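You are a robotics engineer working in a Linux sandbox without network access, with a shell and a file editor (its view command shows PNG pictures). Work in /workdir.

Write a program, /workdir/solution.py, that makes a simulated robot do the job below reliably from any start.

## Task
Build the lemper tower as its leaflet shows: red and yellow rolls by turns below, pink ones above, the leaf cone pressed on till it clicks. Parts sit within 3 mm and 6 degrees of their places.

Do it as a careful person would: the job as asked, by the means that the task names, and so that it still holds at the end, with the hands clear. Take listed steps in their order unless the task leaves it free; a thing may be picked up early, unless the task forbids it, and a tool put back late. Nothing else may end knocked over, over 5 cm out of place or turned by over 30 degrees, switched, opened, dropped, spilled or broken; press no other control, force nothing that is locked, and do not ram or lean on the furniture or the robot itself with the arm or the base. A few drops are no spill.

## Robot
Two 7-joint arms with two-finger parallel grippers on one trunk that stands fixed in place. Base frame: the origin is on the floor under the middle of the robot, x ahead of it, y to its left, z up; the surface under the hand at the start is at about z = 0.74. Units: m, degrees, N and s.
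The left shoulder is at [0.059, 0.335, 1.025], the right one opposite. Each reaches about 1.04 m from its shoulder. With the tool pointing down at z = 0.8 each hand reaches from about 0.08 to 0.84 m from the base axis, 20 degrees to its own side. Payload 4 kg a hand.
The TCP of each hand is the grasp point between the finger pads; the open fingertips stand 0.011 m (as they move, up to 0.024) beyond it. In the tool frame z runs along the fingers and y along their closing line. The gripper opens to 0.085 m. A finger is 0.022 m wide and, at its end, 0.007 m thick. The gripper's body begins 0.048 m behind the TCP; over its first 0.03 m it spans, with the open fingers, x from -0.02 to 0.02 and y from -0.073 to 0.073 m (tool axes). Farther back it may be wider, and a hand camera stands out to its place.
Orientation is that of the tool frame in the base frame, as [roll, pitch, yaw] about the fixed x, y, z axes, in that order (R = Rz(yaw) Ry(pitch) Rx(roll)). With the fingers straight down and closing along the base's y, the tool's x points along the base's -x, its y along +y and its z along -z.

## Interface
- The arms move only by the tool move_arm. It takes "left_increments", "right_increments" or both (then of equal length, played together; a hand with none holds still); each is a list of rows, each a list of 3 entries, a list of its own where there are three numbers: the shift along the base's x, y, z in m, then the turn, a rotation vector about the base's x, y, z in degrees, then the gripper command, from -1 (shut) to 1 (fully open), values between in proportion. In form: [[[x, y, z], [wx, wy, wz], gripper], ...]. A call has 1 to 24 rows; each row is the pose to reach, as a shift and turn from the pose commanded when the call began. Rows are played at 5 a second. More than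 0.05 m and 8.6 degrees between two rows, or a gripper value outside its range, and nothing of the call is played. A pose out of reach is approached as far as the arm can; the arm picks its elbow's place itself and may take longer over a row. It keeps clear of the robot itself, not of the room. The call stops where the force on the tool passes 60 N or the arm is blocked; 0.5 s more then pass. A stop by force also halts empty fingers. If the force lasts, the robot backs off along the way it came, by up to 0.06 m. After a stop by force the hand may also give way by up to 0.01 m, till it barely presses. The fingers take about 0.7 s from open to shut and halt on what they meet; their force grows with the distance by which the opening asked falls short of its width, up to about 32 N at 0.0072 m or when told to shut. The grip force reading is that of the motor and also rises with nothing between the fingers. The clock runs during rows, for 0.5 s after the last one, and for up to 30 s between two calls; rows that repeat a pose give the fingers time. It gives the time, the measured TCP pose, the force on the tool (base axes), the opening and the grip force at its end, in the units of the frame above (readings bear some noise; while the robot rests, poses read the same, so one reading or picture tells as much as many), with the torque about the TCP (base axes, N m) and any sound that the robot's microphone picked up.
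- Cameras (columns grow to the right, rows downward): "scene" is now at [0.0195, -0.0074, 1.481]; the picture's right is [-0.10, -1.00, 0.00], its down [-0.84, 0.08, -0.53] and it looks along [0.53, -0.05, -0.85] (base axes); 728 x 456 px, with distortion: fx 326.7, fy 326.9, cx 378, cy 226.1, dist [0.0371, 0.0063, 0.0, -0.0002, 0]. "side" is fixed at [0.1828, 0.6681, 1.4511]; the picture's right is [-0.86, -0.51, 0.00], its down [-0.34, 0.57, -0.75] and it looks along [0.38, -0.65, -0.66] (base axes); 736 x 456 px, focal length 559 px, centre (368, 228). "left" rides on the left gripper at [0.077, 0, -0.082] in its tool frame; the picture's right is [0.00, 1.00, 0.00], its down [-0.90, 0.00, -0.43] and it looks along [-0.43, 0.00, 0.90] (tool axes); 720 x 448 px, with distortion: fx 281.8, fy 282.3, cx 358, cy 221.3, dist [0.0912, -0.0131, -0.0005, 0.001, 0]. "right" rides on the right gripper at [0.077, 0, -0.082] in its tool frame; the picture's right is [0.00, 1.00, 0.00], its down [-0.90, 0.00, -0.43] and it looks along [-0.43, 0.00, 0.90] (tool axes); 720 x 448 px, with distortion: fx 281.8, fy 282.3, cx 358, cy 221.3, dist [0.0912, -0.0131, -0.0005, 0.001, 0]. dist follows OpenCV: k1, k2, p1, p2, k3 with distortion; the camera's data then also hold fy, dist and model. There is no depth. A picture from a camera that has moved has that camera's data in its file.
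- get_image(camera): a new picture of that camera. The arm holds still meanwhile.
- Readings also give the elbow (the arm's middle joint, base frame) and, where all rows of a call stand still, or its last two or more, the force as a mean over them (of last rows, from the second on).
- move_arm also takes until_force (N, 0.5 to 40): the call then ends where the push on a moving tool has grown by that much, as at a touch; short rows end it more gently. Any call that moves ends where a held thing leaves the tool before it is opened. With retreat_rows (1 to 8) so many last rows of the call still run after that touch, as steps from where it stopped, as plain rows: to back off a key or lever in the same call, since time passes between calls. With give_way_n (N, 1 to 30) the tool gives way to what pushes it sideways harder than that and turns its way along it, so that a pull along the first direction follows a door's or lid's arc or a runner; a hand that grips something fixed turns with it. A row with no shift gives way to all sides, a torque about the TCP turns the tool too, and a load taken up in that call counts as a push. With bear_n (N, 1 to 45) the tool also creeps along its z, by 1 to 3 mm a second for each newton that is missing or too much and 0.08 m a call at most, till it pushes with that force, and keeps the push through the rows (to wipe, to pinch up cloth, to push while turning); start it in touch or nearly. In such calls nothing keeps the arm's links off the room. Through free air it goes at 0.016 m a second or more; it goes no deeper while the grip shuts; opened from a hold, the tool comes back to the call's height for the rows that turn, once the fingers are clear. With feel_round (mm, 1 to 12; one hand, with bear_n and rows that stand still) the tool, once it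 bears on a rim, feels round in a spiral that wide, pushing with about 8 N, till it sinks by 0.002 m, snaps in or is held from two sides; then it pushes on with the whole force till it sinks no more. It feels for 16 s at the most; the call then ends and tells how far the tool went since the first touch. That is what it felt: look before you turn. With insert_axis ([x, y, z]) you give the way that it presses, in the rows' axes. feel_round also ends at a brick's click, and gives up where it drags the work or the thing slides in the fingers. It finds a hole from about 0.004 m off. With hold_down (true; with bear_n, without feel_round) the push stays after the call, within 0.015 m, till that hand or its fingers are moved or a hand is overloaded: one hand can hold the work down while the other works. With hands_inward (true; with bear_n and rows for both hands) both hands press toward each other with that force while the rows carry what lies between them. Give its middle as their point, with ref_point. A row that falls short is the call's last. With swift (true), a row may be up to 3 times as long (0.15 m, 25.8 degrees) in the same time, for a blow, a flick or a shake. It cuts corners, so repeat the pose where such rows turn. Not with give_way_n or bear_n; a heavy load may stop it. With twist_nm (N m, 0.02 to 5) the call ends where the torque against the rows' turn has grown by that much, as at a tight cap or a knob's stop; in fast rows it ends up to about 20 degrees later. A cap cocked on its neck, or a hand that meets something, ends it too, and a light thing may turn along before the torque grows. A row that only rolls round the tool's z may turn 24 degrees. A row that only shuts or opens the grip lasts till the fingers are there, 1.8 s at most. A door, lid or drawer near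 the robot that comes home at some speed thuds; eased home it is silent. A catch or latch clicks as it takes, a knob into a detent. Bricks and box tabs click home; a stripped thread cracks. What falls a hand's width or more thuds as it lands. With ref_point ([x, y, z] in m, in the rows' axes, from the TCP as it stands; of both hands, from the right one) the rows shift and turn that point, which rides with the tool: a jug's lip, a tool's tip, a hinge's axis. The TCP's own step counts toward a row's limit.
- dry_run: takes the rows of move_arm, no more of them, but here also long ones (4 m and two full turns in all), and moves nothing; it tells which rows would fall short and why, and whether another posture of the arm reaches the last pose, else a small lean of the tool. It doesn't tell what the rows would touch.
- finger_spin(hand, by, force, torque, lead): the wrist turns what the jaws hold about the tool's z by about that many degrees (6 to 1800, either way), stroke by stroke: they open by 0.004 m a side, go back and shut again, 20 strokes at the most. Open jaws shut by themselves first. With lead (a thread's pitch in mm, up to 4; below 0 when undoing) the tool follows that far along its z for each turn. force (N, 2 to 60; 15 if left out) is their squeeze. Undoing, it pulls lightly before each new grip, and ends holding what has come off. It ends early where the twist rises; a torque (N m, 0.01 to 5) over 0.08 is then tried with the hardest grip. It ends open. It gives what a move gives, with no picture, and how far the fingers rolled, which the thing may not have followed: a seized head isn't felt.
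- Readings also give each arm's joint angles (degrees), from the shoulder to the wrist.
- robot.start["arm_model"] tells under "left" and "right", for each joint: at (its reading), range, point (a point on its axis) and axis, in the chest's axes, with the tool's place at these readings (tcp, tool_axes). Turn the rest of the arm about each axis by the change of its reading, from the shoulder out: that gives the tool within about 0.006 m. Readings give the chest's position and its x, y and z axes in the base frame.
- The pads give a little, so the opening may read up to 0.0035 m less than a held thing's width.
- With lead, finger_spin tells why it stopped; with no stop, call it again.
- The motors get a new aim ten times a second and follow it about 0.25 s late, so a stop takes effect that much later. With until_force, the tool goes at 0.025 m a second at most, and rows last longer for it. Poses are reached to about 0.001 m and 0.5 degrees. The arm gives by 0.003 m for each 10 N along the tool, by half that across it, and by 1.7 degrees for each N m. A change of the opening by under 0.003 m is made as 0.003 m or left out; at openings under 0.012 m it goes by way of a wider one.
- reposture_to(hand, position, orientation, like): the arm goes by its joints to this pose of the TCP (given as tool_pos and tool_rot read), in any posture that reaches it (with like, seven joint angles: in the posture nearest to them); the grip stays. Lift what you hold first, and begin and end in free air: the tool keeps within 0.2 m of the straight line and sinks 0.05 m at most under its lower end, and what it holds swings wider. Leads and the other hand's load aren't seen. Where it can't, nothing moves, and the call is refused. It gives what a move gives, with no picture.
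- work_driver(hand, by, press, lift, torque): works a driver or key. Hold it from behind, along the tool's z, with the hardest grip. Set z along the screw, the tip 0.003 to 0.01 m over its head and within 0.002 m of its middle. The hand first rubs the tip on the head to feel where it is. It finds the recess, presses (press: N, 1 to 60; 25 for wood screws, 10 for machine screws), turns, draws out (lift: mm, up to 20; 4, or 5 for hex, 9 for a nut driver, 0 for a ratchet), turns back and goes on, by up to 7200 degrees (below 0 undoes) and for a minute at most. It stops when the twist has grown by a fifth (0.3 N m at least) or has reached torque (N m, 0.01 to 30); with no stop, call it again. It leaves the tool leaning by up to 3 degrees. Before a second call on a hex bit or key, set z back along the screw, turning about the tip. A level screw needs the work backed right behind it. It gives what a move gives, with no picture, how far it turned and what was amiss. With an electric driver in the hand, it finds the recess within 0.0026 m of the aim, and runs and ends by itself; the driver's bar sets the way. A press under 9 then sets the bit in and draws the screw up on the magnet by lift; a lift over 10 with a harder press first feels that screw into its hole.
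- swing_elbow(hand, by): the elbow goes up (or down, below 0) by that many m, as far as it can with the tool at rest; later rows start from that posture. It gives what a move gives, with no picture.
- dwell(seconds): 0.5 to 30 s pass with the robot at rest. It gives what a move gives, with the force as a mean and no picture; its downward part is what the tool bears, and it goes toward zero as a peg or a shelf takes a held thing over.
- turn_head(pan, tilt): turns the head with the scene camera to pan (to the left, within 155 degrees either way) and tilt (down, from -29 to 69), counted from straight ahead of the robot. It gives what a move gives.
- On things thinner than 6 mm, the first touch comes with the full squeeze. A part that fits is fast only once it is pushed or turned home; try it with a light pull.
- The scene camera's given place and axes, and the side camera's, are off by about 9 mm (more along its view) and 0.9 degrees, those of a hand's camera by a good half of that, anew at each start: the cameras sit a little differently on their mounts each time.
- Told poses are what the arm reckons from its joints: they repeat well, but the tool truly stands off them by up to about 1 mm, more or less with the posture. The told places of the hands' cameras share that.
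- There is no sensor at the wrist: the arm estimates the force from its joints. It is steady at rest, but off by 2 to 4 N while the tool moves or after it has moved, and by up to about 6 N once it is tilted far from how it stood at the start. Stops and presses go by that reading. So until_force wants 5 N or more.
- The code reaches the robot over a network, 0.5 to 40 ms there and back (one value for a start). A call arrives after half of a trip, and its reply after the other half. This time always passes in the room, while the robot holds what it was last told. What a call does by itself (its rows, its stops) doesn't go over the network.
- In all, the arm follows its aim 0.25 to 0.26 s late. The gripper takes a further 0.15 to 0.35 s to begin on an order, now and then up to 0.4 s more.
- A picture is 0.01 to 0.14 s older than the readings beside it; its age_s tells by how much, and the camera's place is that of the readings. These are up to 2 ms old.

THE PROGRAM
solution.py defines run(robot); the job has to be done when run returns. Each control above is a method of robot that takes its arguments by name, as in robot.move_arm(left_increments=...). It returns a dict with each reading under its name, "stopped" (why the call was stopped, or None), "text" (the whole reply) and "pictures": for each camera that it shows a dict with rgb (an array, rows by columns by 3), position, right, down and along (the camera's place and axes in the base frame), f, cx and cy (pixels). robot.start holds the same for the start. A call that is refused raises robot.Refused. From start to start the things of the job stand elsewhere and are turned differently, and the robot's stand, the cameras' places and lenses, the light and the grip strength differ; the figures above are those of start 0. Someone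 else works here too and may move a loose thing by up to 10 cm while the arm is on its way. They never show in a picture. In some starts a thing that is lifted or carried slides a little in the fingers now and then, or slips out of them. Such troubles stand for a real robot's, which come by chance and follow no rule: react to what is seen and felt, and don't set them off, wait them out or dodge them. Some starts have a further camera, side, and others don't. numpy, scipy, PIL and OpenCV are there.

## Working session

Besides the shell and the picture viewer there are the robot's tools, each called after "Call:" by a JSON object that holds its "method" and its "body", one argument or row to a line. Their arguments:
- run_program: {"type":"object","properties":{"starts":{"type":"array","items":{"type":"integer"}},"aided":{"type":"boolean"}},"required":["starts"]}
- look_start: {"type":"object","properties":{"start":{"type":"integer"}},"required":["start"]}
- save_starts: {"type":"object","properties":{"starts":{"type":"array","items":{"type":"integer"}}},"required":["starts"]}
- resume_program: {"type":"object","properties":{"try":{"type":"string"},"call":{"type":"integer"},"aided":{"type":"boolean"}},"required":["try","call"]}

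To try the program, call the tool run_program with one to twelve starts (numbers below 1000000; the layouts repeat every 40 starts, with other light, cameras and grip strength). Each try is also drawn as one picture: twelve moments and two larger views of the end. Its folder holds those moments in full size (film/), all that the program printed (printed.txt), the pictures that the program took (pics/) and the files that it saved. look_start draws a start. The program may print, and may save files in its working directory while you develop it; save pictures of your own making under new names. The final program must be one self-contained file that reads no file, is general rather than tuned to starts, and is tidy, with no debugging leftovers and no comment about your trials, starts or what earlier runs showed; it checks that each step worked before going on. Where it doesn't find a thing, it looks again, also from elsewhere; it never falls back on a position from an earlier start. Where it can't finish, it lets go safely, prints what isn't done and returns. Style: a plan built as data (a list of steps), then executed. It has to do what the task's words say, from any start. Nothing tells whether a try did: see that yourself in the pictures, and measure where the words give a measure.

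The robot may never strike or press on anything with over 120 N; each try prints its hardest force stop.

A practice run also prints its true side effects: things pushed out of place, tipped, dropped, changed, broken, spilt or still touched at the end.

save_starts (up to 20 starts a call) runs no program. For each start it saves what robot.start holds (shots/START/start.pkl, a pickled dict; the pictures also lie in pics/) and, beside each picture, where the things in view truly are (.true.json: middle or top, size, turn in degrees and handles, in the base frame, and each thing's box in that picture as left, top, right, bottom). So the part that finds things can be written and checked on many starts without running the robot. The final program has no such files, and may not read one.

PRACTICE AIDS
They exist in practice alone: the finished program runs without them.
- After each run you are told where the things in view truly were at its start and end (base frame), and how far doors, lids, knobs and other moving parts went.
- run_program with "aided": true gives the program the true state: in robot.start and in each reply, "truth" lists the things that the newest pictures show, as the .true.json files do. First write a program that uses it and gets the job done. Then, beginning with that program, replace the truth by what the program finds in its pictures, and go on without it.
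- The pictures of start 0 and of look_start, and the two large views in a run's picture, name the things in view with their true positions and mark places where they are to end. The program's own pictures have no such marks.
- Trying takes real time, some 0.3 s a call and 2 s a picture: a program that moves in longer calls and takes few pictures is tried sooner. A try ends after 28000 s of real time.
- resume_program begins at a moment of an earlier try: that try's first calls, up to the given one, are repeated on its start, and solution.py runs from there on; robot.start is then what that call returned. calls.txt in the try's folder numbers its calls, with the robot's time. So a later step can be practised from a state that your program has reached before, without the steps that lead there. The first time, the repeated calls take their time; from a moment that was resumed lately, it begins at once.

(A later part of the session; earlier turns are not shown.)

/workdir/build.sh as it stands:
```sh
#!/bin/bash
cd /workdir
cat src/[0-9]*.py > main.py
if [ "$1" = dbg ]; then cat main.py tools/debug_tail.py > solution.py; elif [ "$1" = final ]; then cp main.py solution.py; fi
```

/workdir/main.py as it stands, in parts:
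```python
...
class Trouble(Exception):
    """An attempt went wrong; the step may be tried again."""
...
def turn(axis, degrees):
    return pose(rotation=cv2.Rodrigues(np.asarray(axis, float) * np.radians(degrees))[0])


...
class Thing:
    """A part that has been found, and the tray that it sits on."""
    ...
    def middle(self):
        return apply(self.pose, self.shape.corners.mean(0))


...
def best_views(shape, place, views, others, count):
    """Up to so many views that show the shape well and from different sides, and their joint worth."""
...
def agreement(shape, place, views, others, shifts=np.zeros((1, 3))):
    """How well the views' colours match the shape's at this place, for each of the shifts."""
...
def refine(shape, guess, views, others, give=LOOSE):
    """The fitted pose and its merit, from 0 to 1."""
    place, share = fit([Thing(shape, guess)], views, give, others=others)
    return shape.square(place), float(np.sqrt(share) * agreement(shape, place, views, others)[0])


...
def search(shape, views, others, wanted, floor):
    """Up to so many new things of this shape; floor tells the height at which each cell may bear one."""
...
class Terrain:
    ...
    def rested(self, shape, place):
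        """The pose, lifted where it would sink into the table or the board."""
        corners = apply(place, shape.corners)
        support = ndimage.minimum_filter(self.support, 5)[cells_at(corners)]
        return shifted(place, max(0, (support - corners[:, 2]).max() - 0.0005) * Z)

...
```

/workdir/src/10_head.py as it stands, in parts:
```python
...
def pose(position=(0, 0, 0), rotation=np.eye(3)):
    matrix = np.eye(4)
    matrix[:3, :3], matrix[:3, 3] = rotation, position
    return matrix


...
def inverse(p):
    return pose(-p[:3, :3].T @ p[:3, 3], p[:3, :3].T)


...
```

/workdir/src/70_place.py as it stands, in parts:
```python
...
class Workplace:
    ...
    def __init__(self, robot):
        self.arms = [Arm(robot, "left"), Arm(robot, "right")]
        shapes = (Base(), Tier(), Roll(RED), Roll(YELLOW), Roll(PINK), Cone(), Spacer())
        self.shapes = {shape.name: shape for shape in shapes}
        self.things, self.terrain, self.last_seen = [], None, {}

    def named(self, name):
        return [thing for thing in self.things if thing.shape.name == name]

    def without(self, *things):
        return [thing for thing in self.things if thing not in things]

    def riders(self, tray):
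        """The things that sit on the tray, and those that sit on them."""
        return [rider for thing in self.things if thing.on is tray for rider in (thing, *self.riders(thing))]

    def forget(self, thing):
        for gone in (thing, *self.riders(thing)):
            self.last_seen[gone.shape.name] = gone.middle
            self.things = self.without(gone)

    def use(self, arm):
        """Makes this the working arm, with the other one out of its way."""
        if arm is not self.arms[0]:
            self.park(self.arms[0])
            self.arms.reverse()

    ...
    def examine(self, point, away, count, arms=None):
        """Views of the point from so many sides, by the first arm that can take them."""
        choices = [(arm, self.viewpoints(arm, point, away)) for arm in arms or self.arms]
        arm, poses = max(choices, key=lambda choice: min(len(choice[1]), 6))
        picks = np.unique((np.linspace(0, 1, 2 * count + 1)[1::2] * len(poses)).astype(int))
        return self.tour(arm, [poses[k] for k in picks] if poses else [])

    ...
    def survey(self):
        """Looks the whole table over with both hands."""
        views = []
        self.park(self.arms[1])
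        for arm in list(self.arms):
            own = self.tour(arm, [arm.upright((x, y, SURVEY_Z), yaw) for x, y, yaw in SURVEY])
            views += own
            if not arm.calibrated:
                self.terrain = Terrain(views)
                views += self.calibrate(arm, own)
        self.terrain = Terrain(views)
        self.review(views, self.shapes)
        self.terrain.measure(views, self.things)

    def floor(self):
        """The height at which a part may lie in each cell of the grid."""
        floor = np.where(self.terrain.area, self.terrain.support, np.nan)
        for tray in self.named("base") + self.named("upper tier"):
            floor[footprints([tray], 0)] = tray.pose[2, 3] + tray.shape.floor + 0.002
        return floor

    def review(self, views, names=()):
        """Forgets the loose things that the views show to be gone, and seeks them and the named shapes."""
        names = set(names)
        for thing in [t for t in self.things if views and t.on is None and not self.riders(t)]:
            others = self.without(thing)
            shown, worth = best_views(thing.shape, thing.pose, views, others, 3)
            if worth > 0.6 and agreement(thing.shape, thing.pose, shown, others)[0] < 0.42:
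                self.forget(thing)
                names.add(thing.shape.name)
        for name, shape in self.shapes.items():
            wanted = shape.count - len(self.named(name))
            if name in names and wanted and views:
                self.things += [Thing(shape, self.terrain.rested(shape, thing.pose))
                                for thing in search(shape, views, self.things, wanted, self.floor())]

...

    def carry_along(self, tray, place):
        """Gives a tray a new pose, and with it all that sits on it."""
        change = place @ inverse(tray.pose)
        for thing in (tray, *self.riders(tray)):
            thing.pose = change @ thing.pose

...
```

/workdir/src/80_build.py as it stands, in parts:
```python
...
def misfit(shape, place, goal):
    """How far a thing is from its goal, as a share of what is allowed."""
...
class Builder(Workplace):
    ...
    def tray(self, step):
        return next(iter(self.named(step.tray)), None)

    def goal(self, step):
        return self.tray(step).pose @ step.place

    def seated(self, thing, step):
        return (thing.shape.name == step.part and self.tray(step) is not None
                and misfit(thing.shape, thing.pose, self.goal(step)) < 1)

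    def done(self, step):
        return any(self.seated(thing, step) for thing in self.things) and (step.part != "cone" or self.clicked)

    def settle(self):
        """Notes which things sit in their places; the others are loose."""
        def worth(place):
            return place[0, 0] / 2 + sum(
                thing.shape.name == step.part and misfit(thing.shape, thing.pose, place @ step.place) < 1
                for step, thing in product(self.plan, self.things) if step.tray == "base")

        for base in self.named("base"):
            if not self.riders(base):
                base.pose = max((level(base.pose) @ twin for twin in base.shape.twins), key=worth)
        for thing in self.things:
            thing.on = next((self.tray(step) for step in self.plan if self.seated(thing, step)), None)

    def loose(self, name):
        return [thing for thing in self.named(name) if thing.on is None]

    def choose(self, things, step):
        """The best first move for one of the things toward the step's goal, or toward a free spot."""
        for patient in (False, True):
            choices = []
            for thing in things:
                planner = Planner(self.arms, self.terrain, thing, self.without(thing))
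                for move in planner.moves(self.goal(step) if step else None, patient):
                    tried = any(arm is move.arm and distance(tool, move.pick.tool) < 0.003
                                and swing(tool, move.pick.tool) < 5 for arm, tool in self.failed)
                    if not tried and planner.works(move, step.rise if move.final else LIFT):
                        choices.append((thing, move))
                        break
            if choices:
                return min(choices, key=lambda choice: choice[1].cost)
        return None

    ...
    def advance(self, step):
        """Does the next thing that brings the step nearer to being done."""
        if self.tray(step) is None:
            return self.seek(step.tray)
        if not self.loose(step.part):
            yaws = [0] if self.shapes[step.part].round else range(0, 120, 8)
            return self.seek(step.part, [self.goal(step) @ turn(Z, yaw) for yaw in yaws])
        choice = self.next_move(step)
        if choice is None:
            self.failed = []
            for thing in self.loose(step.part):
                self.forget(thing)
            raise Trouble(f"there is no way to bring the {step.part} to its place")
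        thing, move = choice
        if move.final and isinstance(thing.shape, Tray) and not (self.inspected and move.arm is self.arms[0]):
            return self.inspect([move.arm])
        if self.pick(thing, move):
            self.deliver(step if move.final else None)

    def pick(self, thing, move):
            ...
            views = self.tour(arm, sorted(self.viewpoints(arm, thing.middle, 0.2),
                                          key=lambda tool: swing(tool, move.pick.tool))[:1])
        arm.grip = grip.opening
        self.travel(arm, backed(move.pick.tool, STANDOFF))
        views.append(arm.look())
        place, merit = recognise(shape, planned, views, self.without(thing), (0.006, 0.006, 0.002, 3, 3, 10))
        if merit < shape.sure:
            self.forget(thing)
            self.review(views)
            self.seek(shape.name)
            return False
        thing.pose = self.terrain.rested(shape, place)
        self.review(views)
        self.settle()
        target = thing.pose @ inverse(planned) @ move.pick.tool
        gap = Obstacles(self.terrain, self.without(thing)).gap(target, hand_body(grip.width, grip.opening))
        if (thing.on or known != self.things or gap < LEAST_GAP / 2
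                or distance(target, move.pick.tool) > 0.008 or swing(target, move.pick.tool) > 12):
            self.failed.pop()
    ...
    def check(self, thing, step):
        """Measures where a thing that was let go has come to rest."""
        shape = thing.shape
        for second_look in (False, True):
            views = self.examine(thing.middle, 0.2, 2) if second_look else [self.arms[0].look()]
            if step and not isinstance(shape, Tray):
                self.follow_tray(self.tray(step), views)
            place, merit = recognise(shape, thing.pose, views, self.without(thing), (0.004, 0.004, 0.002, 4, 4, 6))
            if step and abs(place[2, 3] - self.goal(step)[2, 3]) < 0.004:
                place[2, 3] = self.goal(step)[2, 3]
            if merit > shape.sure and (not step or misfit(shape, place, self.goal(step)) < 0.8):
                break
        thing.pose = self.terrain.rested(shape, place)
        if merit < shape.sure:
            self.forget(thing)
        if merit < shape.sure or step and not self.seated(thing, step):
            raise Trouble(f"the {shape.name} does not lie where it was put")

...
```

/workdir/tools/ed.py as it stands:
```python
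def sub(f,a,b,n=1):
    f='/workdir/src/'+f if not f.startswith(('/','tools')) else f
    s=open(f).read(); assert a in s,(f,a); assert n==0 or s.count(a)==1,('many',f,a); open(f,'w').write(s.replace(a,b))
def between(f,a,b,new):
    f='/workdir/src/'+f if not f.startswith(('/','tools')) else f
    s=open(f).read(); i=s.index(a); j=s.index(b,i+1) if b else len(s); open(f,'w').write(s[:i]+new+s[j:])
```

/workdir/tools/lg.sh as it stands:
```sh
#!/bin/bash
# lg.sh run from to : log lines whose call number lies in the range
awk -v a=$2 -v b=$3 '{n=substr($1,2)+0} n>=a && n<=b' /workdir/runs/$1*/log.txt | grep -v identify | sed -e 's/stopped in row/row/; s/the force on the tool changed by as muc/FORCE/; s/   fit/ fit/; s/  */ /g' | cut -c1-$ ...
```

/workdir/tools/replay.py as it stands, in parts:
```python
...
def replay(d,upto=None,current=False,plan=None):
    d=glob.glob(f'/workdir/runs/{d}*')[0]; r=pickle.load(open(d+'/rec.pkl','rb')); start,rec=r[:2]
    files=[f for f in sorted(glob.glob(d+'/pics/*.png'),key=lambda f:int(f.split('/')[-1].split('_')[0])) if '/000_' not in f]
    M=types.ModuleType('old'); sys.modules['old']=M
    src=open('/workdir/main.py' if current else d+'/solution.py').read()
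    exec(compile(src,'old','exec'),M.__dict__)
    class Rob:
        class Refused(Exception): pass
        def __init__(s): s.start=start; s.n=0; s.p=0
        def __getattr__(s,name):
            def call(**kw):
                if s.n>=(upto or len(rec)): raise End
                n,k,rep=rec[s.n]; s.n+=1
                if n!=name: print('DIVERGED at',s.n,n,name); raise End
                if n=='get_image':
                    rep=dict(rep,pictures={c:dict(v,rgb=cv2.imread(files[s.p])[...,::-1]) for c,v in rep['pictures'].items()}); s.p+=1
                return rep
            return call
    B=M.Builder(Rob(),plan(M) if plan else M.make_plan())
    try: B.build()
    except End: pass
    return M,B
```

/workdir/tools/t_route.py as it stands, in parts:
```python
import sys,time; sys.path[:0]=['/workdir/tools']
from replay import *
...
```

```bash
cd /workdir && tools/lg.sh 012_start0 46 112 150
```

```text
[48 p21] fit#12 red roll 1 v1 d[-2.2 1.1 -1.6] r[-0.3 0.1 0.4] share 0.81 
[48 p21] recognise (0.3945 0.0968 0.7647 t1.7 h90.9) 0.75 0.45 0.64 0.46
[50 p21] move {'until_force': 5} [0.3942, 0.0964, 0.7818] F [0.1, 0.2, -1.6] op 0.0524 0.1 
[51 p21] set_grip op 0.0336 squeeze 4.1
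[53 p22] fit#13 red roll 1 v1 d[ 0.3 -0.5 -2.4] r[ 0. 0.3 -0.4] share 0.67 
[55 p23] fit#14 red roll 1 v1 d[-0.4 -0.7 -0.5] r[-0.1 0.1 -0.3] share 0.69 
[55 p23] fit#15 base 1 v1 d[ 0.6 0.5 -1.2] r[-0. 0. 0.] share 0.90 
[57 p24] fit#16 red roll 1 v1 d[ 0.1 0.1 -0.1] r[ 0.3 -0.2 0.2] share 0.69 
[57 p24] fit#17 base 1 v1 d[-0.2 0.2 -1.7] r[-0.1 0. 0. ] share 0.89 
[59 p24] move {'until_force': 5} [0.5112, -0.0272, 0.7955] F [0.2, -0.1, -2.1] op 0.0336 3.2 
[60 p24] set_grip op 0.0524 squeeze 0.0
[62 p25] fit#18 base 1 v1 d[ 0.2 0.1 -1.2] r[ 0. -0. -0.] share 0.91 
[62 p25] fit#19 red roll 1 v1 d[-0.5 -0.5 -1.2] r[ 0.5 -0.1 0.5] share 0.81 
[62 p25] recognise (0.5110 -0.0284 0.7760 t0.3 h148.6) 0.80 0.52 0.69 0.50
[62 p25] check OK red roll d[-0.4 -0.9 0. ] misfit 0.36
[62 p25] choose == red roll right cost 3.1 w38 (0.558 0.178 0.786 lean 15 cam -7)->(0.394 -0.087 0.798 lean 15 cam -2) 
[64 p26] fit#20 red roll 1 v1 d[ 0.5 -0.2 -2.1] r[ 1.1 -0.4 1.5] share 0.79 
[64 p26] recognise (0.5635 0.1764 0.7641 t1.1 h84.4) 0.79 0.52 0.67 0.49
[66 p26] move {'until_force': 5} [0.5579, 0.1767, 0.7854] F [-1.0, 0.3, -0.6] op 0.0485 0.0 
[67 p26] set_grip op 0.0336 squeeze 3.7
[69 p27] fit#21 red roll 1 v1 d[ 0.2 -0.5 -3.3] r[-0. -0.7 0.2] share 0.64 
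[69 p27] fit#22 red roll 1 v1 d[-0. -0. -0.1] r[ 0. -0. 0.1] share 0.66 
[69 p27] in_hand SLID red roll d[-0.6 0.4 3.2] r[ 0.1 0.7 -0.2] share 0.66
[71 p28] fit#23 red roll 1 v1 d[ 0.2 0.1 -4.8] r[ 0. -0.5 -0.2] share 0.68 
[71 p28] fit#24 red roll 1 v1 d[-0.1 -0. -0.3] r[-0. 0.1 0. ] share 0.67 
[71 p28] in_hand SLID red roll d[-1. -0.1 4.7] r[-0. 0.5 0.2] share 0.67
[71 p28] fit#25 base 2 v1 d[-1.4 -1. -1. ] r[ 0.2 -0. 0. ] share 0.85 
[73 p29] fit#26 red roll 1 v1 d[-0.4 -0.2 -0.3] r[ 0. 0.1 -0.1] share 0.67 
[73 p29] fit#27 base 2 v1 d[-0. -0.3 -1.7] r[ 0.1 -0.1 -0. ] share 0.84 
[75 p29] move {'until_force': 5} [0.3931, -0.0878, 0.8054] F [1.1, -0.4, -1.1] op 0.0336 3.0 
[76 p29] set_grip op 0.0485 squeeze 0.0
[78 p30] fit#28 base 2 v1 d[-0.6 0.4 -1.2] r[ 0.1 -0. 0. ] share 0.86 
[78 p30] fit#29 red roll 1 v1 d[-0.7 0.6 -1. ] r[0.2 0.6 0.4] share 0.82 
[78 p30] recognise (0.3973 -0.0878 0.7764 t0.5 h88.5) 0.79 0.54 0.67 0.54
[78 p30] check OK red roll d[0.1 0.2 0. ] misfit 0.13
[78 p30] choose == red roll left cost 3.4 w38 (0.503 0.262 0.781 lean 1 cam -46)->(0.505 -0.155 0.793 lean 0 cam -62) 
[83 p31] fit#30 red roll 1 v1 d[-0.8 1. -0.9] r[ 0.3 -0.4 0.1] share 0.78 
[83 p31] recognise (0.5017 0.2630 0.7652 t0.5 h44.2) 0.65 0.34 0.53 0.36
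[85 p31] move {'until_force': 5} [0.5021, 0.2626, 0.7815] F [0.5, -1.1, 1.1] op 0.0524 0.0 
[86 p31] set_grip op 0.0336 squeeze 3.6
[88 p32] fit#31 red roll 1 v1 d[ 0.1 0.3 -2. ] r[-0.3 -0.4 -0.1] share 0.60 
[91 p33] fit#32 red roll 1 v1 d[-0.2 0.6 -0.3] r[0.2 0.1 0.1] share 0.65 
[91 p33] fit#33 base 3 v1 d[ 2.4 0.3 -0.4] r[ 0. -0.1 0. ] share 0.85 
[93 p34] fit#34 red roll 1 v1 d[-0.1 0. -0.3] r[ 0.1 0. -0.1] share 0.63 
[93 p34] fit#35 base 3 v1 d[-0.2 -0. -0.7] r[ 0. -0. 0.] share 0.85 
[95 p34] move {'until_force': 5} [0.5075, -0.1556, 0.7961] F [0.9, -3.0, 0.6] op 0.0336 3.0 
[96 p34] set_grip op 0.0524 squeeze 0.0
[98 p35] fit#36 base 3 v1 d[ 0.4 0.2 -0.3] r[ 0.1 -0. -0. ] share 0.76 
[98 p35] fit#37 red roll 1 v1 d[ 1. -0.2 -0.7] r[ 0.1 -0. 0.4] share 0.78 
[98 p35] recognise (0.5083 -0.1549 0.7775 t0.2 h28.2) 0.73 0.53 0.63 0.54
[98 p35] check OK red roll d[ 0.7 -0. 0. ] misfit 0.25
[98 p35] choose == yellow roll left cost 1.3 w38 (0.478 0.092 0.781 lean 0 cam 0)->(0.546 -0.093 0.794 lean 0 cam -2) 
[100 p36] fit#38 yellow roll 1 v1 d[-0.3 2.8 -0.3] r[ 0.7 -0.6 -0.1] share 0.78 
[100 p36] recognise (0.4780 0.0948 0.7658 t0.6 h90.2) 0.58 0.39 0.49 0.38
[102 p36] move {'until_force': 5} [0.4773, 0.0945, 0.781] F [0.0, -2.0, 1.6] op 0.0524 0.1 
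[103 p36] set_grip op 0.0336 squeeze 3.2
[105 p37] fit#39 yellow roll 1 v1 d[ 0.5 0.2 -2. ] r[-0. -0.4 0.1] share 0.61 
[107 p38] fit#40 yellow roll 1 v1 d[-0.6 -0.2 -4.7] r[0. 0.3 0. ] share 0.68 
[107 p38] fit#41 yellow roll 1 v1 d[-0.1 0. -0.2] r[-0. 0. -0.] share 0.68 
[107 p38] in_hand SLID yellow roll d[-0.5 0.2 4.7] r[ 0. -0.3 -0. ] share 0.68
[107 p38] fit#42 base 4 v1 d[ 0.3 0.3 -0.3] r[-0. 0. 0.] share 0.68 
[109 p39] fit#43 yellow roll 1 v1 d[ 0.3 0.1 -0.4] r[-0. -0.2 -0. ] share 0.70 
[109 p39] fit#44 base 4 v1 d[ 0.2 0.1 -0.6] r[ 0. -0. -0.1] share 0.69 
[111 p39] move {'until_force': 5} [0.547, -0.0924, 0.8012] F [0.5, -3.3, 0.0] op 0.0336 3.2 
[112 p39] set_grip op 0.0524 squeeze 0.1
```

```bash
cd /workdir && python3 - <<'EOF'
import sys; sys.path.insert(0,'tools')
from ed import *
sub('10_head.py','''    return pose(-p[:3, :3].T @ p[:3, 3], p[:3, :3].T)''','''    return np.linalg.inv(p)''')
EOF
tools/lg.sh 012_start2 112 140 170; tools/lg.sh 012_start0 330 353 170;
```

```text
[112 p39] set_grip op 0.0528 squeeze 0.1
[114 p40] fit#44 base 4 v1 d[-0.3 0.2 -0.9] r[-0. 0. 0.1] share 0.75 
[114 p40] fit#45 yellow roll 1 v1 d[ 1.1 0.4 -0.7] r[-0.1 -0.8 0. ] share 0.86 
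[114 p40] recognise (0.5869 -0.0610 0.7772 t0.8 h91.2) 0.76 0.52 0.67 0.56
[114 p40] check OK yellow roll d[1.3 0.1 0. ] misfit 0.46
[114 p40] choose == yellow roll left cost 1.8 w38 (0.508 0.119 0.781 lean 0 cam 3)->(0.474 0.000 0.793 lean 0 cam 121) 
[116 p41] fit#46 yellow roll 1 v1 d[ 1.8 2.4 -1. ] r[ 0.4 -0.6 -0.4] share 0.77 
[116 p41] recognise (0.5094 0.1219 0.7650 t0.6 h93.0) 0.65 0.42 0.55 0.42
[118 p41] move {'until_force': 5} [0.509, 0.1214, 0.781] F [-0.1, 1.8, 0.7] op 0.0525 0.0 
[119 p41] set_grip op 0.0341 squeeze 2.8
[121 p42] fit#47 yellow roll 1 v1 d[-0.1 0.8 -2.5] r[-0. 0.5 0.1] share 0.61 
[124 p43] fit#48 yellow roll 1 v1 d[ 1.8 -0.3 -0.3] r[ 0.2 0.1 -0.8] share 0.66 
[124 p43] fit#49 base 5 v1 d[-0.6 0.3 -1.2] r[-0. -0.1 0.1] share 0.77 
[126 p44] fit#50 yellow roll 1 v1 d[ 0. 0.3 -0.5] r[-0. 0. 0.] share 0.68 
[126 p44] fit#51 base 5 v1 d[-1.8 2.3 -0.1] r[-0. 0. -0.1] share 0.62 
[126 p44] !! Trouble: there is no way to carry the yellow roll as it is held.
[129 p44] move {'until_force': 5} [0.5091, 0.1217, 0.7815] F [-0.7, 1.1, 0.0] op 0.0341 2.9 
[130 p44] set_grip op 0.0528 squeeze 0.0
[131 p44] forget yellow roll(0.5081 0.1210 0.7629 t0.5 h92.5)
[131 p44] choose == yellow roll left cost 2.2 w38 (0.387 0.208 0.781 lean 0 cam -84)->(0.475 -0.007 0.795 lean 0 cam -57) 
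[133 p45] fit#52 yellow roll 1 v1 d[-1.6 0.5 -1.1] r[-0.5 -0.4 0.1] share 0.81 
[133 p45] recognise (0.3857 0.2087 0.7649 t0.6 h6.6) 0.75 0.51 0.65 0.51
[135 p45] move {'until_force': 5} [0.3859, 0.209, 0.7809] F [-1.7, 1.1, 0.3] op 0.0528 0.1 
[136 p45] set_grip op 0.0341 squeeze 2.9
[138 p46] fit#53 yellow roll 1 v1 d[ 0.4 -0. -2.3] r[0.1 0. 0.3] share 0.70 
[138 p46] !! Trouble: there is no way to carry the yellow roll as it is held.
[139 p46] move {'until_force': 5} [0.3855, 0.2082, 0.7811] F [-0.2, 2.3, 0.2] op 0.0341 2.6 
[140 p46] set_grip op 0.0515 squeeze 0.0
[112 p36] set_grip op 0.0337 squeeze 2.9
[114 p37] fit#35 red roll 1 v1 d[-0. -0.6 -2.1] r[-0.1 0. -0.1] share 0.63 
[117 p38] fit#36 red roll 1 v1 d[ 0.2 0.3 -0.1] r[ 0.1 0. -0.3] share 0.54 
[117 p38] fit#37 base 3 v1 d[ 1.3 -1.8 -0.4] r[-0. 0.1 0.3] share 0.92 
[119 p39] fit#38 red roll 1 v1 d[-0.3 0.1 -0.2] r[0.1 0. 0.2] share 0.54 
[119 p39] fit#39 base 3 v1 d[ 0. -0.1 -0.5] r[0. 0. 0.] share 0.90 
[121 p39] move {'until_force': 5} [0.6669, -0.1604, 0.7967] F [-0.9, 0.3, 0.9] op 0.0337 3.2 
[122 p39] set_grip op 0.0524 squeeze 0.1
[124 p40] fit#40 base 3 v1 d[ 0.1 0.2 -0.3] r[ 0. 0. -0.1] share 0.88 
[124 p40] fit#41 red roll 1 v1 d[ 0.5 -0.3 -1.5] r[ 0.1 -0.3 0.5] share 0.79 
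[124 p40] recognise (0.6670 -0.1598 0.7775 t0.5 h29.9) 0.73 0.49 0.62 0.50
[124 p40] check OK red roll d[ 0.6 -0. 0. ] misfit 0.21
[124 p40] choose == yellow roll right cost 9.6 w38 (0.637 0.101 0.781 lean 15 cam 83)->(0.463 0.053 0.772 lean 15 cam -60) STAGE tilt 0
[127 p41] fit#42 yellow roll 1 v1 d[-0.7 1.7 -0.7] r[ 0.7 -0.2 -0.4] share 0.74 
[127 p41] recognise (0.6372 0.1063 0.7656 t0.4 h-7.3) 0.70 0.53 0.61 0.49
[129 p41] move {'until_force': 5} [0.6365, 0.102, 0.7807] F [-0.3, 1.4, 1.8] op 0.0524 0.0 
[130 p41] set_grip op 0.0337 squeeze 2.8
[132 p42] fit#43 yellow roll 1 v1 d[ 0. -0.9 -4.6] r[-2.7 0.4 -0.1] share 0.57 
[132 p42] fit#44 yellow roll 1 v1 d[-0.1 -0.2 -0.3] r[-0.3 0.1 -0. ] share 0.58 
[132 p42] in_hand SLID yellow roll d[-2. 0.1 4.2] r[ 0. -2.8 0.2] share 0.58
[135 p43] fit#45 yellow roll 1 v1 d[0.4 0.1 1.2] r[-1.9 -1.1 0.1] share 0.74 
[137 p44] fit#46 yellow roll 1 v1 d[ 0.3 -0.5 0.8] r[-0.1 -0.2 -0.2] share 0.74 
[139 p44] move {'until_force': 5} [0.4631, 0.0532, 0.7726] F [-1.4, 1.2, -0.6] op 0.0337 3.5 
[140 p44] set_grip op 0.0524 squeeze 0.1
[330 p102] move {'until_force': 8} [0.4769, -0.0821, 0.8139] F [0.3, -0.3, 7.8] op 0.026 31.6 
[331 p102] set_grip op 0.0395 squeeze 0.1
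[333 p103] fit#113 base 7 v1 d[-0. -0. -3.7] r[ 0.1 -0.2 0. ] share 0.54 
[333 p103] fit#114 spacer 1 v1 d[ 0.9 1.3 -0. ] r[-0.1 0.2 -0. ] share 0.59 
[333 p103] recognise (0.4732 -0.0882 0.7903 t0.2 h58.1) 0.54
[333 p103] check OK spacer d[0.6 1.3 0. ] misfit 0.50
[333 p103] choose == yellow roll left cost 2.6 w38 (0.551 -0.089 0.792 lean 0 cam -2)->(0.552 -0.092 0.791 lean 0 cam -2) 
[336 p104] fit#115 yellow roll 1 v1 d[-0.4 -0.2 -0.2] r[ 0.2 0.1 -1.6] share 0.20 
[336 p104] recognise (0.5523 -0.0874 0.7765 t89.9 h119.9) 0.25 0.30 0.23 0.30
[336 p104] forget yellow roll(0.5509 -0.0893 0.7765 t0.4 h87.8)
[344 p107] search yellow roll 3 views -> ['(0.5485 -0.0917 0.7784 t1.1 h87.1)']
[344 p107] choose == yellow roll left cost 1.9 w38 (0.548 -0.092 0.794 lean 1 cam -3)->(0.552 -0.092 0.791 lean 0 cam -2) 
[347 p108] fit#116 yellow roll 1 v1 d[-0.3 -0.5 0.4] r[ 0.3 -0.4 0.3] share 0.73 
[347 p108] recognise (0.5482 -0.0922 0.7788 t1.5 h87.4) 0.65 0.54 0.54 0.53
[349 p108] move {'until_force': 5} [0.5479, -0.0917, 0.7941] F [0.5, -3.5, -1.1] op 0.0524 0.0 
[350 p108] set_grip op 0.0336 squeeze 3.9
[352 p109] fit#117 yellow roll 1 v1 d[-0.3 0.2 -2.4] r[ 0.1 1.2 -0.3] share 0.57 
[352 p109] !! Trouble: there is no way to carry the yellow roll as it is held.
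[353 p109] move {'until_force': 5} [0.5478, -0.0919, 0.7952] F [0.6, -1.8, 2.3] op 0.0336 3.3 
```

```bash
cd /workdir && sed -i 's#runs/$1\*/log#runs/$1/log#' tools/lg.sh && sed -i "s#glob.glob(f'/workdir/runs/{d}\*')\[0\]#f'/workdir/runs/{d}'#" tools/rp.py tools/replay.py && tools/lg.sh 012_start22 425 495 170; echo; tools/lg.sh 012_start3 46 66 170
```

```text
[426 p131] fit#147 upper tier 3 v2 d[-0.3 -0.1 -1.3] r[-0. 0. -0.3] share 0.74 
[426 p131] fit#148 pink roll 1 v2 d[ 0.6 0.3 -1.4] r[ 0.1 -0.7 0.1] share 0.72 
[426 p131] recognise (0.6815 -0.0946 0.8437 t0.5 h89.5) 0.79 0.63 0.68 0.60
[426 p131] check OK pink roll d[1. 1.6 0. ] misfit 0.68
[426 p131] choose == cone right cost 15.4 w40 (0.710 -0.530 0.779 lean 2 cam -106)->(0.550 -0.588 0.773 lean 3 cam -90) STAGE tilt 108
[429 p132] fit#149 cone 1 v1 d[ 1.7 -0. -0.2] r[ 0.1 -0. -0.6] share 0.53 
[429 p132] recognise (0.7086 -0.5426 0.7710 t107.1 h-106.1) 0.44
[431 p132] move {'until_force': 5} [0.7117, -0.5309, 0.7791] F [-1.6, 0.5, 0.9] op 0.0543 0.1 
[433 p132] set_grip op 0.0400 squeeze 28.9
[435 p133] fit#150 cone 1 v1 d[0.6 3.4 0.1] r[-2.4 0.7 -0. ] share 0.38 
[435 p133] fit#151 cone 1 v1 d[-0.1 -0.2 0.4] r[ 0.3 -0.1 -0. ] share 0.56 
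[435 p133] in_hand SLID cone d[-4.6 0.3 1.2] r[-0. 8.7 0.1] share 0.56
[437 p134] fit#152 cone 1 v1 d[-0. -0.5 0.1] r[ 1.4 0. -0. ] share 0.58 
[439 p135] fit#153 cone 1 v1 d[ 0.2 -0.3 0.5] r[ 0.3 0. -0.1] share 0.58 
[441 p135] move {'until_force': 5} [0.5503, -0.593, 0.7728] F [-1.2, 0.8, 1.4] op 0.04 28.7 
[442 p135] set_grip op 0.0543 squeeze 0.1
[444 p136] fit#154 cone 1 v1 d[ 0.6 0.5 -0.2] r[-0.6 0.1 0.3] share 0.58 
[444 p136] recognise (0.5508 -0.6005 0.7627 t108.5 h-89.8) 0.46
[444 p136] choose == cone right cost 7.9 w40 (0.551 -0.580 0.769 lean 44 cam 90)->(0.621 -0.095 0.885 lean 65 cam -1) 
[449 p138] fit#155 cone 1 v2 d[-0.1 -3.3 -0.5] r[ 0.1 0.1 -0.3] share 0.63 
[449 p138] recognise (0.5508 -0.6038 0.7639 t108.4 h-90.1) 0.60
[451 p138] move {'until_force': 5} [0.5512, -0.5832, 0.7689] F [-1.6, 3.1, 0.9] op 0.0543 0.0 
[453 p138] set_grip op 0.0400 squeeze 28.9
[455 p139] fit#156 cone 1 v1 d[ 0.3 -2.1 -0.5] r[-1.3 0.3 0.4] share 0.75 
[458 p140] fit#157 cone 1 v1 d[-0.1 0.1 0.3] r[-0.3 -1.1 0.1] share 0.75 
[458 p140] fit#158 upper tier 4 v1 d[-0.5 -0.1 -0. ] r[-0. 0. 1.] share 0.64 
[460 p141] fit#159 cone 1 v1 d[-0.1 -0. 0.4] r[-0.1 -0.5 0. ] share 0.80 
[460 p141] fit#160 upper tier 4 v1 d[ 0.2 -0.1 0. ] r[-0. -0. -0.8] share 0.46 
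[462 p141] move {'until_force': 8} [0.6193, -0.0953, 0.8856] F [1.4, 2.1, 1.9] op 0.04 28.7 
[463 p141] move {'bear_n': 10, 'insert_axis': [0, 0, -1]} [0.6193, -0.095, 0.8851] F [-0.4, 1.7, 10.9] op 0.04 29.0 
[464 p141] move {'bear_n': 14, 'insert_axis': [0, 0, -1]} [0.6192, -0.095, 0.8849] F [-0.9, 1.4, 13.5] op 0.04 28.2 
[465 p141] move {'bear_n': 18, 'insert_axis': [0, 0, -1]} [0.6196, -0.0952, 0.884] F [-2.9, 0.1, 18.4] op 0.04 28.9 heard: snap
[466 p141] set_grip op 0.0548 squeeze 0.1
[468 p142] fit#161 upper tier 4 v1 d[-0. 0.6 0. ] r[-0. -0. 0.3] share 0.17 
[468 p142] fit#162 cone 1 v1 d[ 0.1 -0.7 -0.2] r[-0.7 0.2 -0.5] share 0.73 
[468 p142] recognise (0.6318 -0.0960 0.8648 t1.2 h178.7) 0.79
[473 p144] fit#163 upper tier 4 v2 d[1. 0.7 0.1] r[-0. 0. -0.] share 0.11 
[473 p144] fit#164 cone 1 v2 d[-1. 0.4 0.4] r[ 0.1 -0.2 -0. ] share 0.71 
[473 p144] recognise (0.6307 -0.0950 0.8654 t1.4 h179.2) 0.46
[473 p144] !! Trouble: the cone does not lie where it was put.
[473 p144] choose == cone right cost 4.6 w40 (0.625 -0.104 0.894 lean 36 cam 60)->(0.617 -0.094 0.901 lean 43 cam 0) 
[475 p145] fit#165 cone 1 v1 d[ 0.1 -0.4 -0.1] r[-0.1 0.1 0.1] share 0.71 
[475 p145] recognise (0.6308 -0.0954 0.8653 t1.3 h179.3) 0.68
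[477 p145] move {'until_force': 5} [0.625, -0.1044, 0.894] F [-0.8, 1.0, 1.8] op 0.0543 0.1 
[479 p145] set_grip op 0.0396 squeeze 28.5
[481 p146] fit#166 cone 1 v1 d[-0.1 -0.3 -0.8] r[ 0.1 -0. -0. ] share 0.79 
[481 p146] !! Trouble: there is no way to carry the cone as it is held.
[482 p146] move {'until_force': 5} [0.6249, -0.1039, 0.8941] F [-1.0, 1.4, -6.2] op 0.0396 29.0 
[483 p146] set_grip op 0.0543 squeeze 0.0
[484 p146] forget cone(0.6306 -0.0956 0.8645 t1.1 h-120.8)
[492 p149] search cone 3 views -> []
[492 p149] fit#167 cone 1 v3 d[-0.1 -0.1 -0.6] r[-1.5 -0.3 -0.2] share 0.23 

[48 p21] fit#12 red roll 1 v1 d[-1.4 0.8 -1.1] r[ 0.7 -0.3 -0.8] share 0.75 
[48 p21] recognise (0.4090 0.2757 0.7652 t0.6 h101.2) 0.72 0.41 0.61 0.40
[50 p21] move {'until_force': 5} [0.4088, 0.2758, 0.7808] F [-2.4, 0.3, 0.9] op 0.0519 0.0 
[51 p21] set_grip op 0.0336 squeeze 2.9
[53 p22] fit#13 red roll 1 v1 d[-1. -0.5 -2.7] r[-0. 0.1 0.3] share 0.67 
[54 p22] move {} [0.5374, -0.0577, 0.8514] F [-2.0, 0.7, 1.2] op 0.0321 0.1 row 17 (right hand): the held thing left the tool; the comm 
[54 p22] !! Trouble: the right arm was stopped: row 17 (right hand): the held thing left the tool; the commanded pose is now the measured one.
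[55 p22] set_grip op 0.0525 squeeze 0.1
[56 p22] forget red roll(0.5366 -0.0585 0.8334 t0.3 h123.2)
[56 p22] choose == red roll right cost 1.5 w38 (0.330 0.065 0.779 lean 13 cam 3)->(0.538 -0.062 0.794 lean 0 cam 34) 
[58 p23] fit#14 red roll 1 v1 d[-1.9 1. -1.3] r[ 0.5 -1.3 -0.1] share 0.81 
[58 p23] recognise (0.3316 0.0659 0.7633 t14.8 h92.6) 0.77 0.43 0.69 0.51
[60 p23] move {'until_force': 5} [0.3281, 0.0653, 0.7778] F [-2.2, -1.4, 0.2] op 0.0519 0.0 
[61 p23] set_grip op 0.0336 squeeze 2.3
[63 p24] fit#15 red roll 1 v1 d[-0.1 -0.6 -1.4] r[-0.1 -0.1 0.2] share 0.71 
[65 p25] fit#16 red roll 1 v1 d[-0.2 -0.3 -0.1] r[-0. 0.1 -0.2] share 0.59 
[65 p25] fit#17 base 1 v1 d[ 0.9 0.2 -0.7] r[ 0. 0. -0.] share 0.76 
```

```bash
cd /workdir && tools/lg.sh 012_start3 66 180 150 | grep -v 'fit#\|set_grip'
```

```text
[69 p26] move {'until_force': 5} [0.5388, -0.0608, 0.7944] F [-0.6, 0.1, 0.0] op 0.0333 2.3 
[72 p27] recognise (0.5386 -0.0616 0.7768 t0.4 h123.7) 0.76 0.52 0.64 0.52
[72 p27] check OK red roll d[-0.2 0.2 0. ] misfit 0.10
[72 p27] choose == red roll left cost 3.4 w38 (0.572 0.265 0.781 lean 1 cam -7)->(0.412 -0.070 0.794 lean 0 cam 154) 
[77 p28] recognise (0.5721 0.2658 0.7652 t0.7 h83.1) 0.77 0.46 0.67 0.46
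[79 p28] move {'until_force': 5} [0.5719, 0.2654, 0.7815] F [-0.3, 0.1, 1.4] op 0.0525 0.2 
[89 p31] move {'until_force': 5} [0.4089, -0.0709, 0.7955] F [-0.5, 0.4, 0.1] op 0.0336 2.0 
[92 p32] recognise (0.4102 -0.0706 0.7773 t1.0 h-116.9) 0.78 0.60 0.69 0.56
[92 p32] check OK red roll d[-0.2 0.2 0. ] misfit 0.25
[100 p35] search red roll 3 views -> ['(0.5146 -0.0083 0.7865 t1.6 h121.4)']
[100 p35] choose == red roll left cost 2.9 w38 (0.515 -0.009 0.802 lean 2 cam 31)->(0.481 -0.176 0.793 lean 0 cam -86) 
[103 p36] recognise (0.5144 -0.0082 0.7853 t2.2 h120.9) 0.76 0.41 0.65 0.37
[105 p36] move {'until_force': 5} [0.5142, -0.0091, 0.8003] F [0.8, 0.0, 1.0] op 0.0525 0.1 
[115 p39] move {'until_force': 5} [0.4816, -0.1781, 0.7951] F [1.0, 0.5, -0.3] op 0.0336 2.1 
[118 p40] recognise (0.4817 -0.1769 0.7779 t0.7 h3.3) 0.78 0.53 0.69 0.50
[118 p40] check OK red roll d[ 0.1 -0.1 0. ] misfit 0.17
[118 p40] choose == yellow roll left cost 1.3 w38 (0.465 0.083 0.782 lean 0 cam 2)->(0.543 -0.136 0.794 lean 0 cam -26) 
[120 p41] recognise (0.4637 0.0849 0.7658 t0.6 h92.4) 0.67 0.40 0.57 0.38
[122 p41] move {'until_force': 5} [0.464, 0.0848, 0.7815] F [0.1, 0.0, 0.6] op 0.0525 0.1 
[131 p44] move {'until_force': 5} [0.5439, -0.1365, 0.7954] F [-1.2, 1.5, 0.6] op 0.0336 2.4 
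[134 p45] recognise (0.5435 -0.1356 0.7776 t0.4 h63.3) 0.75 0.44 0.65 0.45
[134 p45] check OK yellow roll d[0.1 0.1 0. ] misfit 0.15
[134 p45] choose == yellow roll left cost 1.4 w38 (0.490 0.321 0.781 lean 1 cam -53)->(0.473 -0.030 0.794 lean 0 cam 94) 
[136 p46] recognise (0.4884 0.3229 0.7654 t0.6 h36.1) 0.70 0.37 0.61 0.38
[138 p46] move {'until_force': 5} [0.4882, 0.3231, 0.7808] F [-0.8, -0.3, 1.0] op 0.0525 0.0 
[148 p49] move {'until_force': 5} [0.4719, -0.0284, 0.7959] F [0.4, 0.8, 0.1] op 0.0336 2.7 
[151 p50] recognise (0.4726 -0.0260 0.7781 t1.6 h-176.1) 0.79 0.44 0.71 0.47
[156 p52] recognise (0.4725 -0.0265 0.7787 t0.8 h-175.8) 0.72 0.50 0.64 0.49
[156 p52] !! Trouble: the yellow roll does not lie where it was put.
[157 p52] choose == yellow roll left cost 1.9 w38 (0.472 -0.027 0.799 lean 1 cam 94)->(0.477 -0.018 0.806 lean 0 cam 90) 
[160 p53] recognise (0.4724 -0.0263 0.7782 t1.6 h-176.4) 0.80 0.49 0.71 0.51
[162 p53] move {'until_force': 5} [0.4725, -0.0269, 0.7986] F [0.1, 0.7, 1.4] op 0.0483 0.0 
[165 p54] in_hand SLID yellow roll d[-1.3 0.8 3.2] r[ 0. -1.7 0.1] share 0.70
[167 p55] !! Trouble: the base is not where it was.
[169 p55] move {'until_force': 5} [0.473, -0.0269, 0.799] F [0.3, -0.3, 0.1] op 0.0336 2.3 
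[171 p55] forget yellow roll(0.4741 -0.0275 0.7754 t0.2 h-176.5)
[176 p57] forget base(0.4770 -0.1035 0.7490 t0.9 h-35.9)
[176 p57] !! Trouble: the base is not where it was.
```

```bash
cd /workdir && python3 tools/rp.py 012_start3 p25 p26 p27 p28 p29 p30
```

```text
(no output)
```

View /workdir/view/a.png

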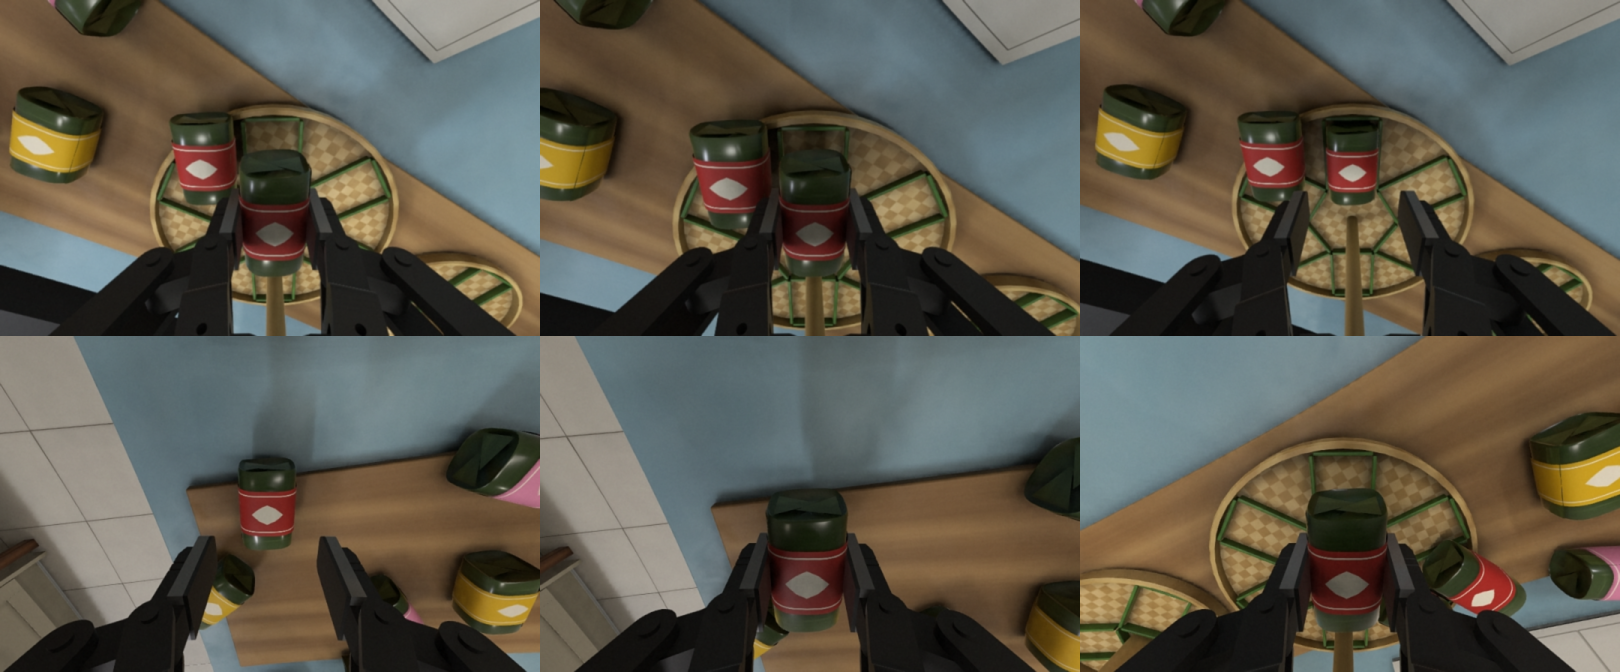

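```bash
cd /workdir && cat > /tmp/e3.py <<'EOF'
import sys; sys.path.insert(0,'/workdir/tools')
from ed import *
sub('70_place.py','self.things, self.terrain, self.last_seen = [], None, {}','self.things, self.lost, self.terrain = [], [], None')
between('70_place.py','    def forget(self','    def use(self','''    def missing(self, shape):
        return shape.count - len(self.named(shape.name))

    def forget(self, thing):
        gone = [thing, *self.riders(thing)]
        self.things, self.lost = self.without(*gone), self.lost + gone

''')
between('70_place.py','    def review(self','    def carry_along','''    def review(self, views, shapes=()):
        """Forgets the loose things that the views show to be gone, and seeks them and these shapes."""
        shapes = set(shapes)
        for thing in [t for t in self.things if views and t.on is None and not self.riders(t)]:
            others = self.without(thing)
            shown, worth = best_views(thing.shape, thing.pose, views, others, 3)
            if worth > 0.6 and agreement(thing.shape, thing.pose, shown, others)[0] < 0.42:
                self.forget(thing)
                shapes.add(thing.shape)
        for shape in self.shapes.values():
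            if shape in shapes and self.missing(shape) and views:
                self.things += [Thing(shape, self.terrain.rested(shape, thing.pose))
                                for thing in search(shape, views, self.things, self.missing(shape), self.floor())]
        self.lost = [thing for thing in self.lost if self.missing(thing.shape)]

    def seek(self, shape, guesses):
        """Looks for a missing part: round the place where it was, at the guessed poses, and then everywhere."""
        missing = self.missing(shape)
        for lost in [thing for thing in self.lost if thing.shape is shape][:1]:
            self.lost.remove(lost)
            views = self.examine(np.r_[lost.middle[:2], 0.79], 0.32, 3)
            self.review(views, [shape, *(thing.shape for thing in self.lost)])
            if guesses and self.missing(shape) >= missing:
                place, merit = max((refine(shape, guess, views, self.things) for guess in guesses), key=lambda f: f[1])
                self.things += [Thing(shape, place)] * (merit > shape.sure)
        if self.missing(shape) >= missing > 0:
            self.survey()
        if self.missing(shape) >= missing > 0:
            raise Trouble(f"the {shape.name} is not to be seen")

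''')
sub('70_place.py','self.review(views, self.shapes)','self.review(views, self.shapes.values())')
between('80_build.py','    def seated(self','    def settle(self','''    def seated(self, thing, step):
        """Whether the thing is the step's part in its place; for the cone, the click is the proof."""
        if thing.shape.name != step.part or self.tray(step) is None:
            return False
        return misfit(thing.shape, thing.pose, self.goal(step)) < (4 * self.clicked if step.part == "cone" else 1)

    def done(self, step):
        return any(self.seated(thing, step) for thing in self.things)

''')
between('80_build.py','        if self.tray(step) is None:\n            return self.seek','        choice = self.next_move','''        wanted = [thing.shape.name for thing in self.lost]
        wanted += [step.tray] * (self.tray(step) is None) + [step.part] * (not self.loose(step.part))
        if wanted:
            return self.seek(self.shapes[wanted[0]], self.on_pole(wanted[0]))
''')
sub('80_build.py','''    def choose(self, things, step):''','''    def on_pole(self, name):
        """The poses that the part may have if it has fallen onto the pole."""
        shape = self.shapes[name]
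        return [self.goal(step) @ turn(Z, yaw) for step in self.plan if step.part == name and self.tray(step)
                for yaw in ([] if shape.soft else [0] if shape.round else range(0, 120, 8))]

    def choose(self, things, step):''')
sub('80_build.py','''            self.review(views)
            self.seek(shape.name)
            return False''','''            return False''')
sub('80_build.py','''        shape = thing.shape
        for second_look in (False, True):''','''        shape = thing.shape
        if step and step.part == "cone":
            if not self.clicked:
                raise Trouble("the cone has not clicked")
            return
        for second_look in (False, True):''')
EOF
python3 /tmp/e3.py && ./build.sh dbg && python3 -c "import solution"
```

```text
(no output)
```

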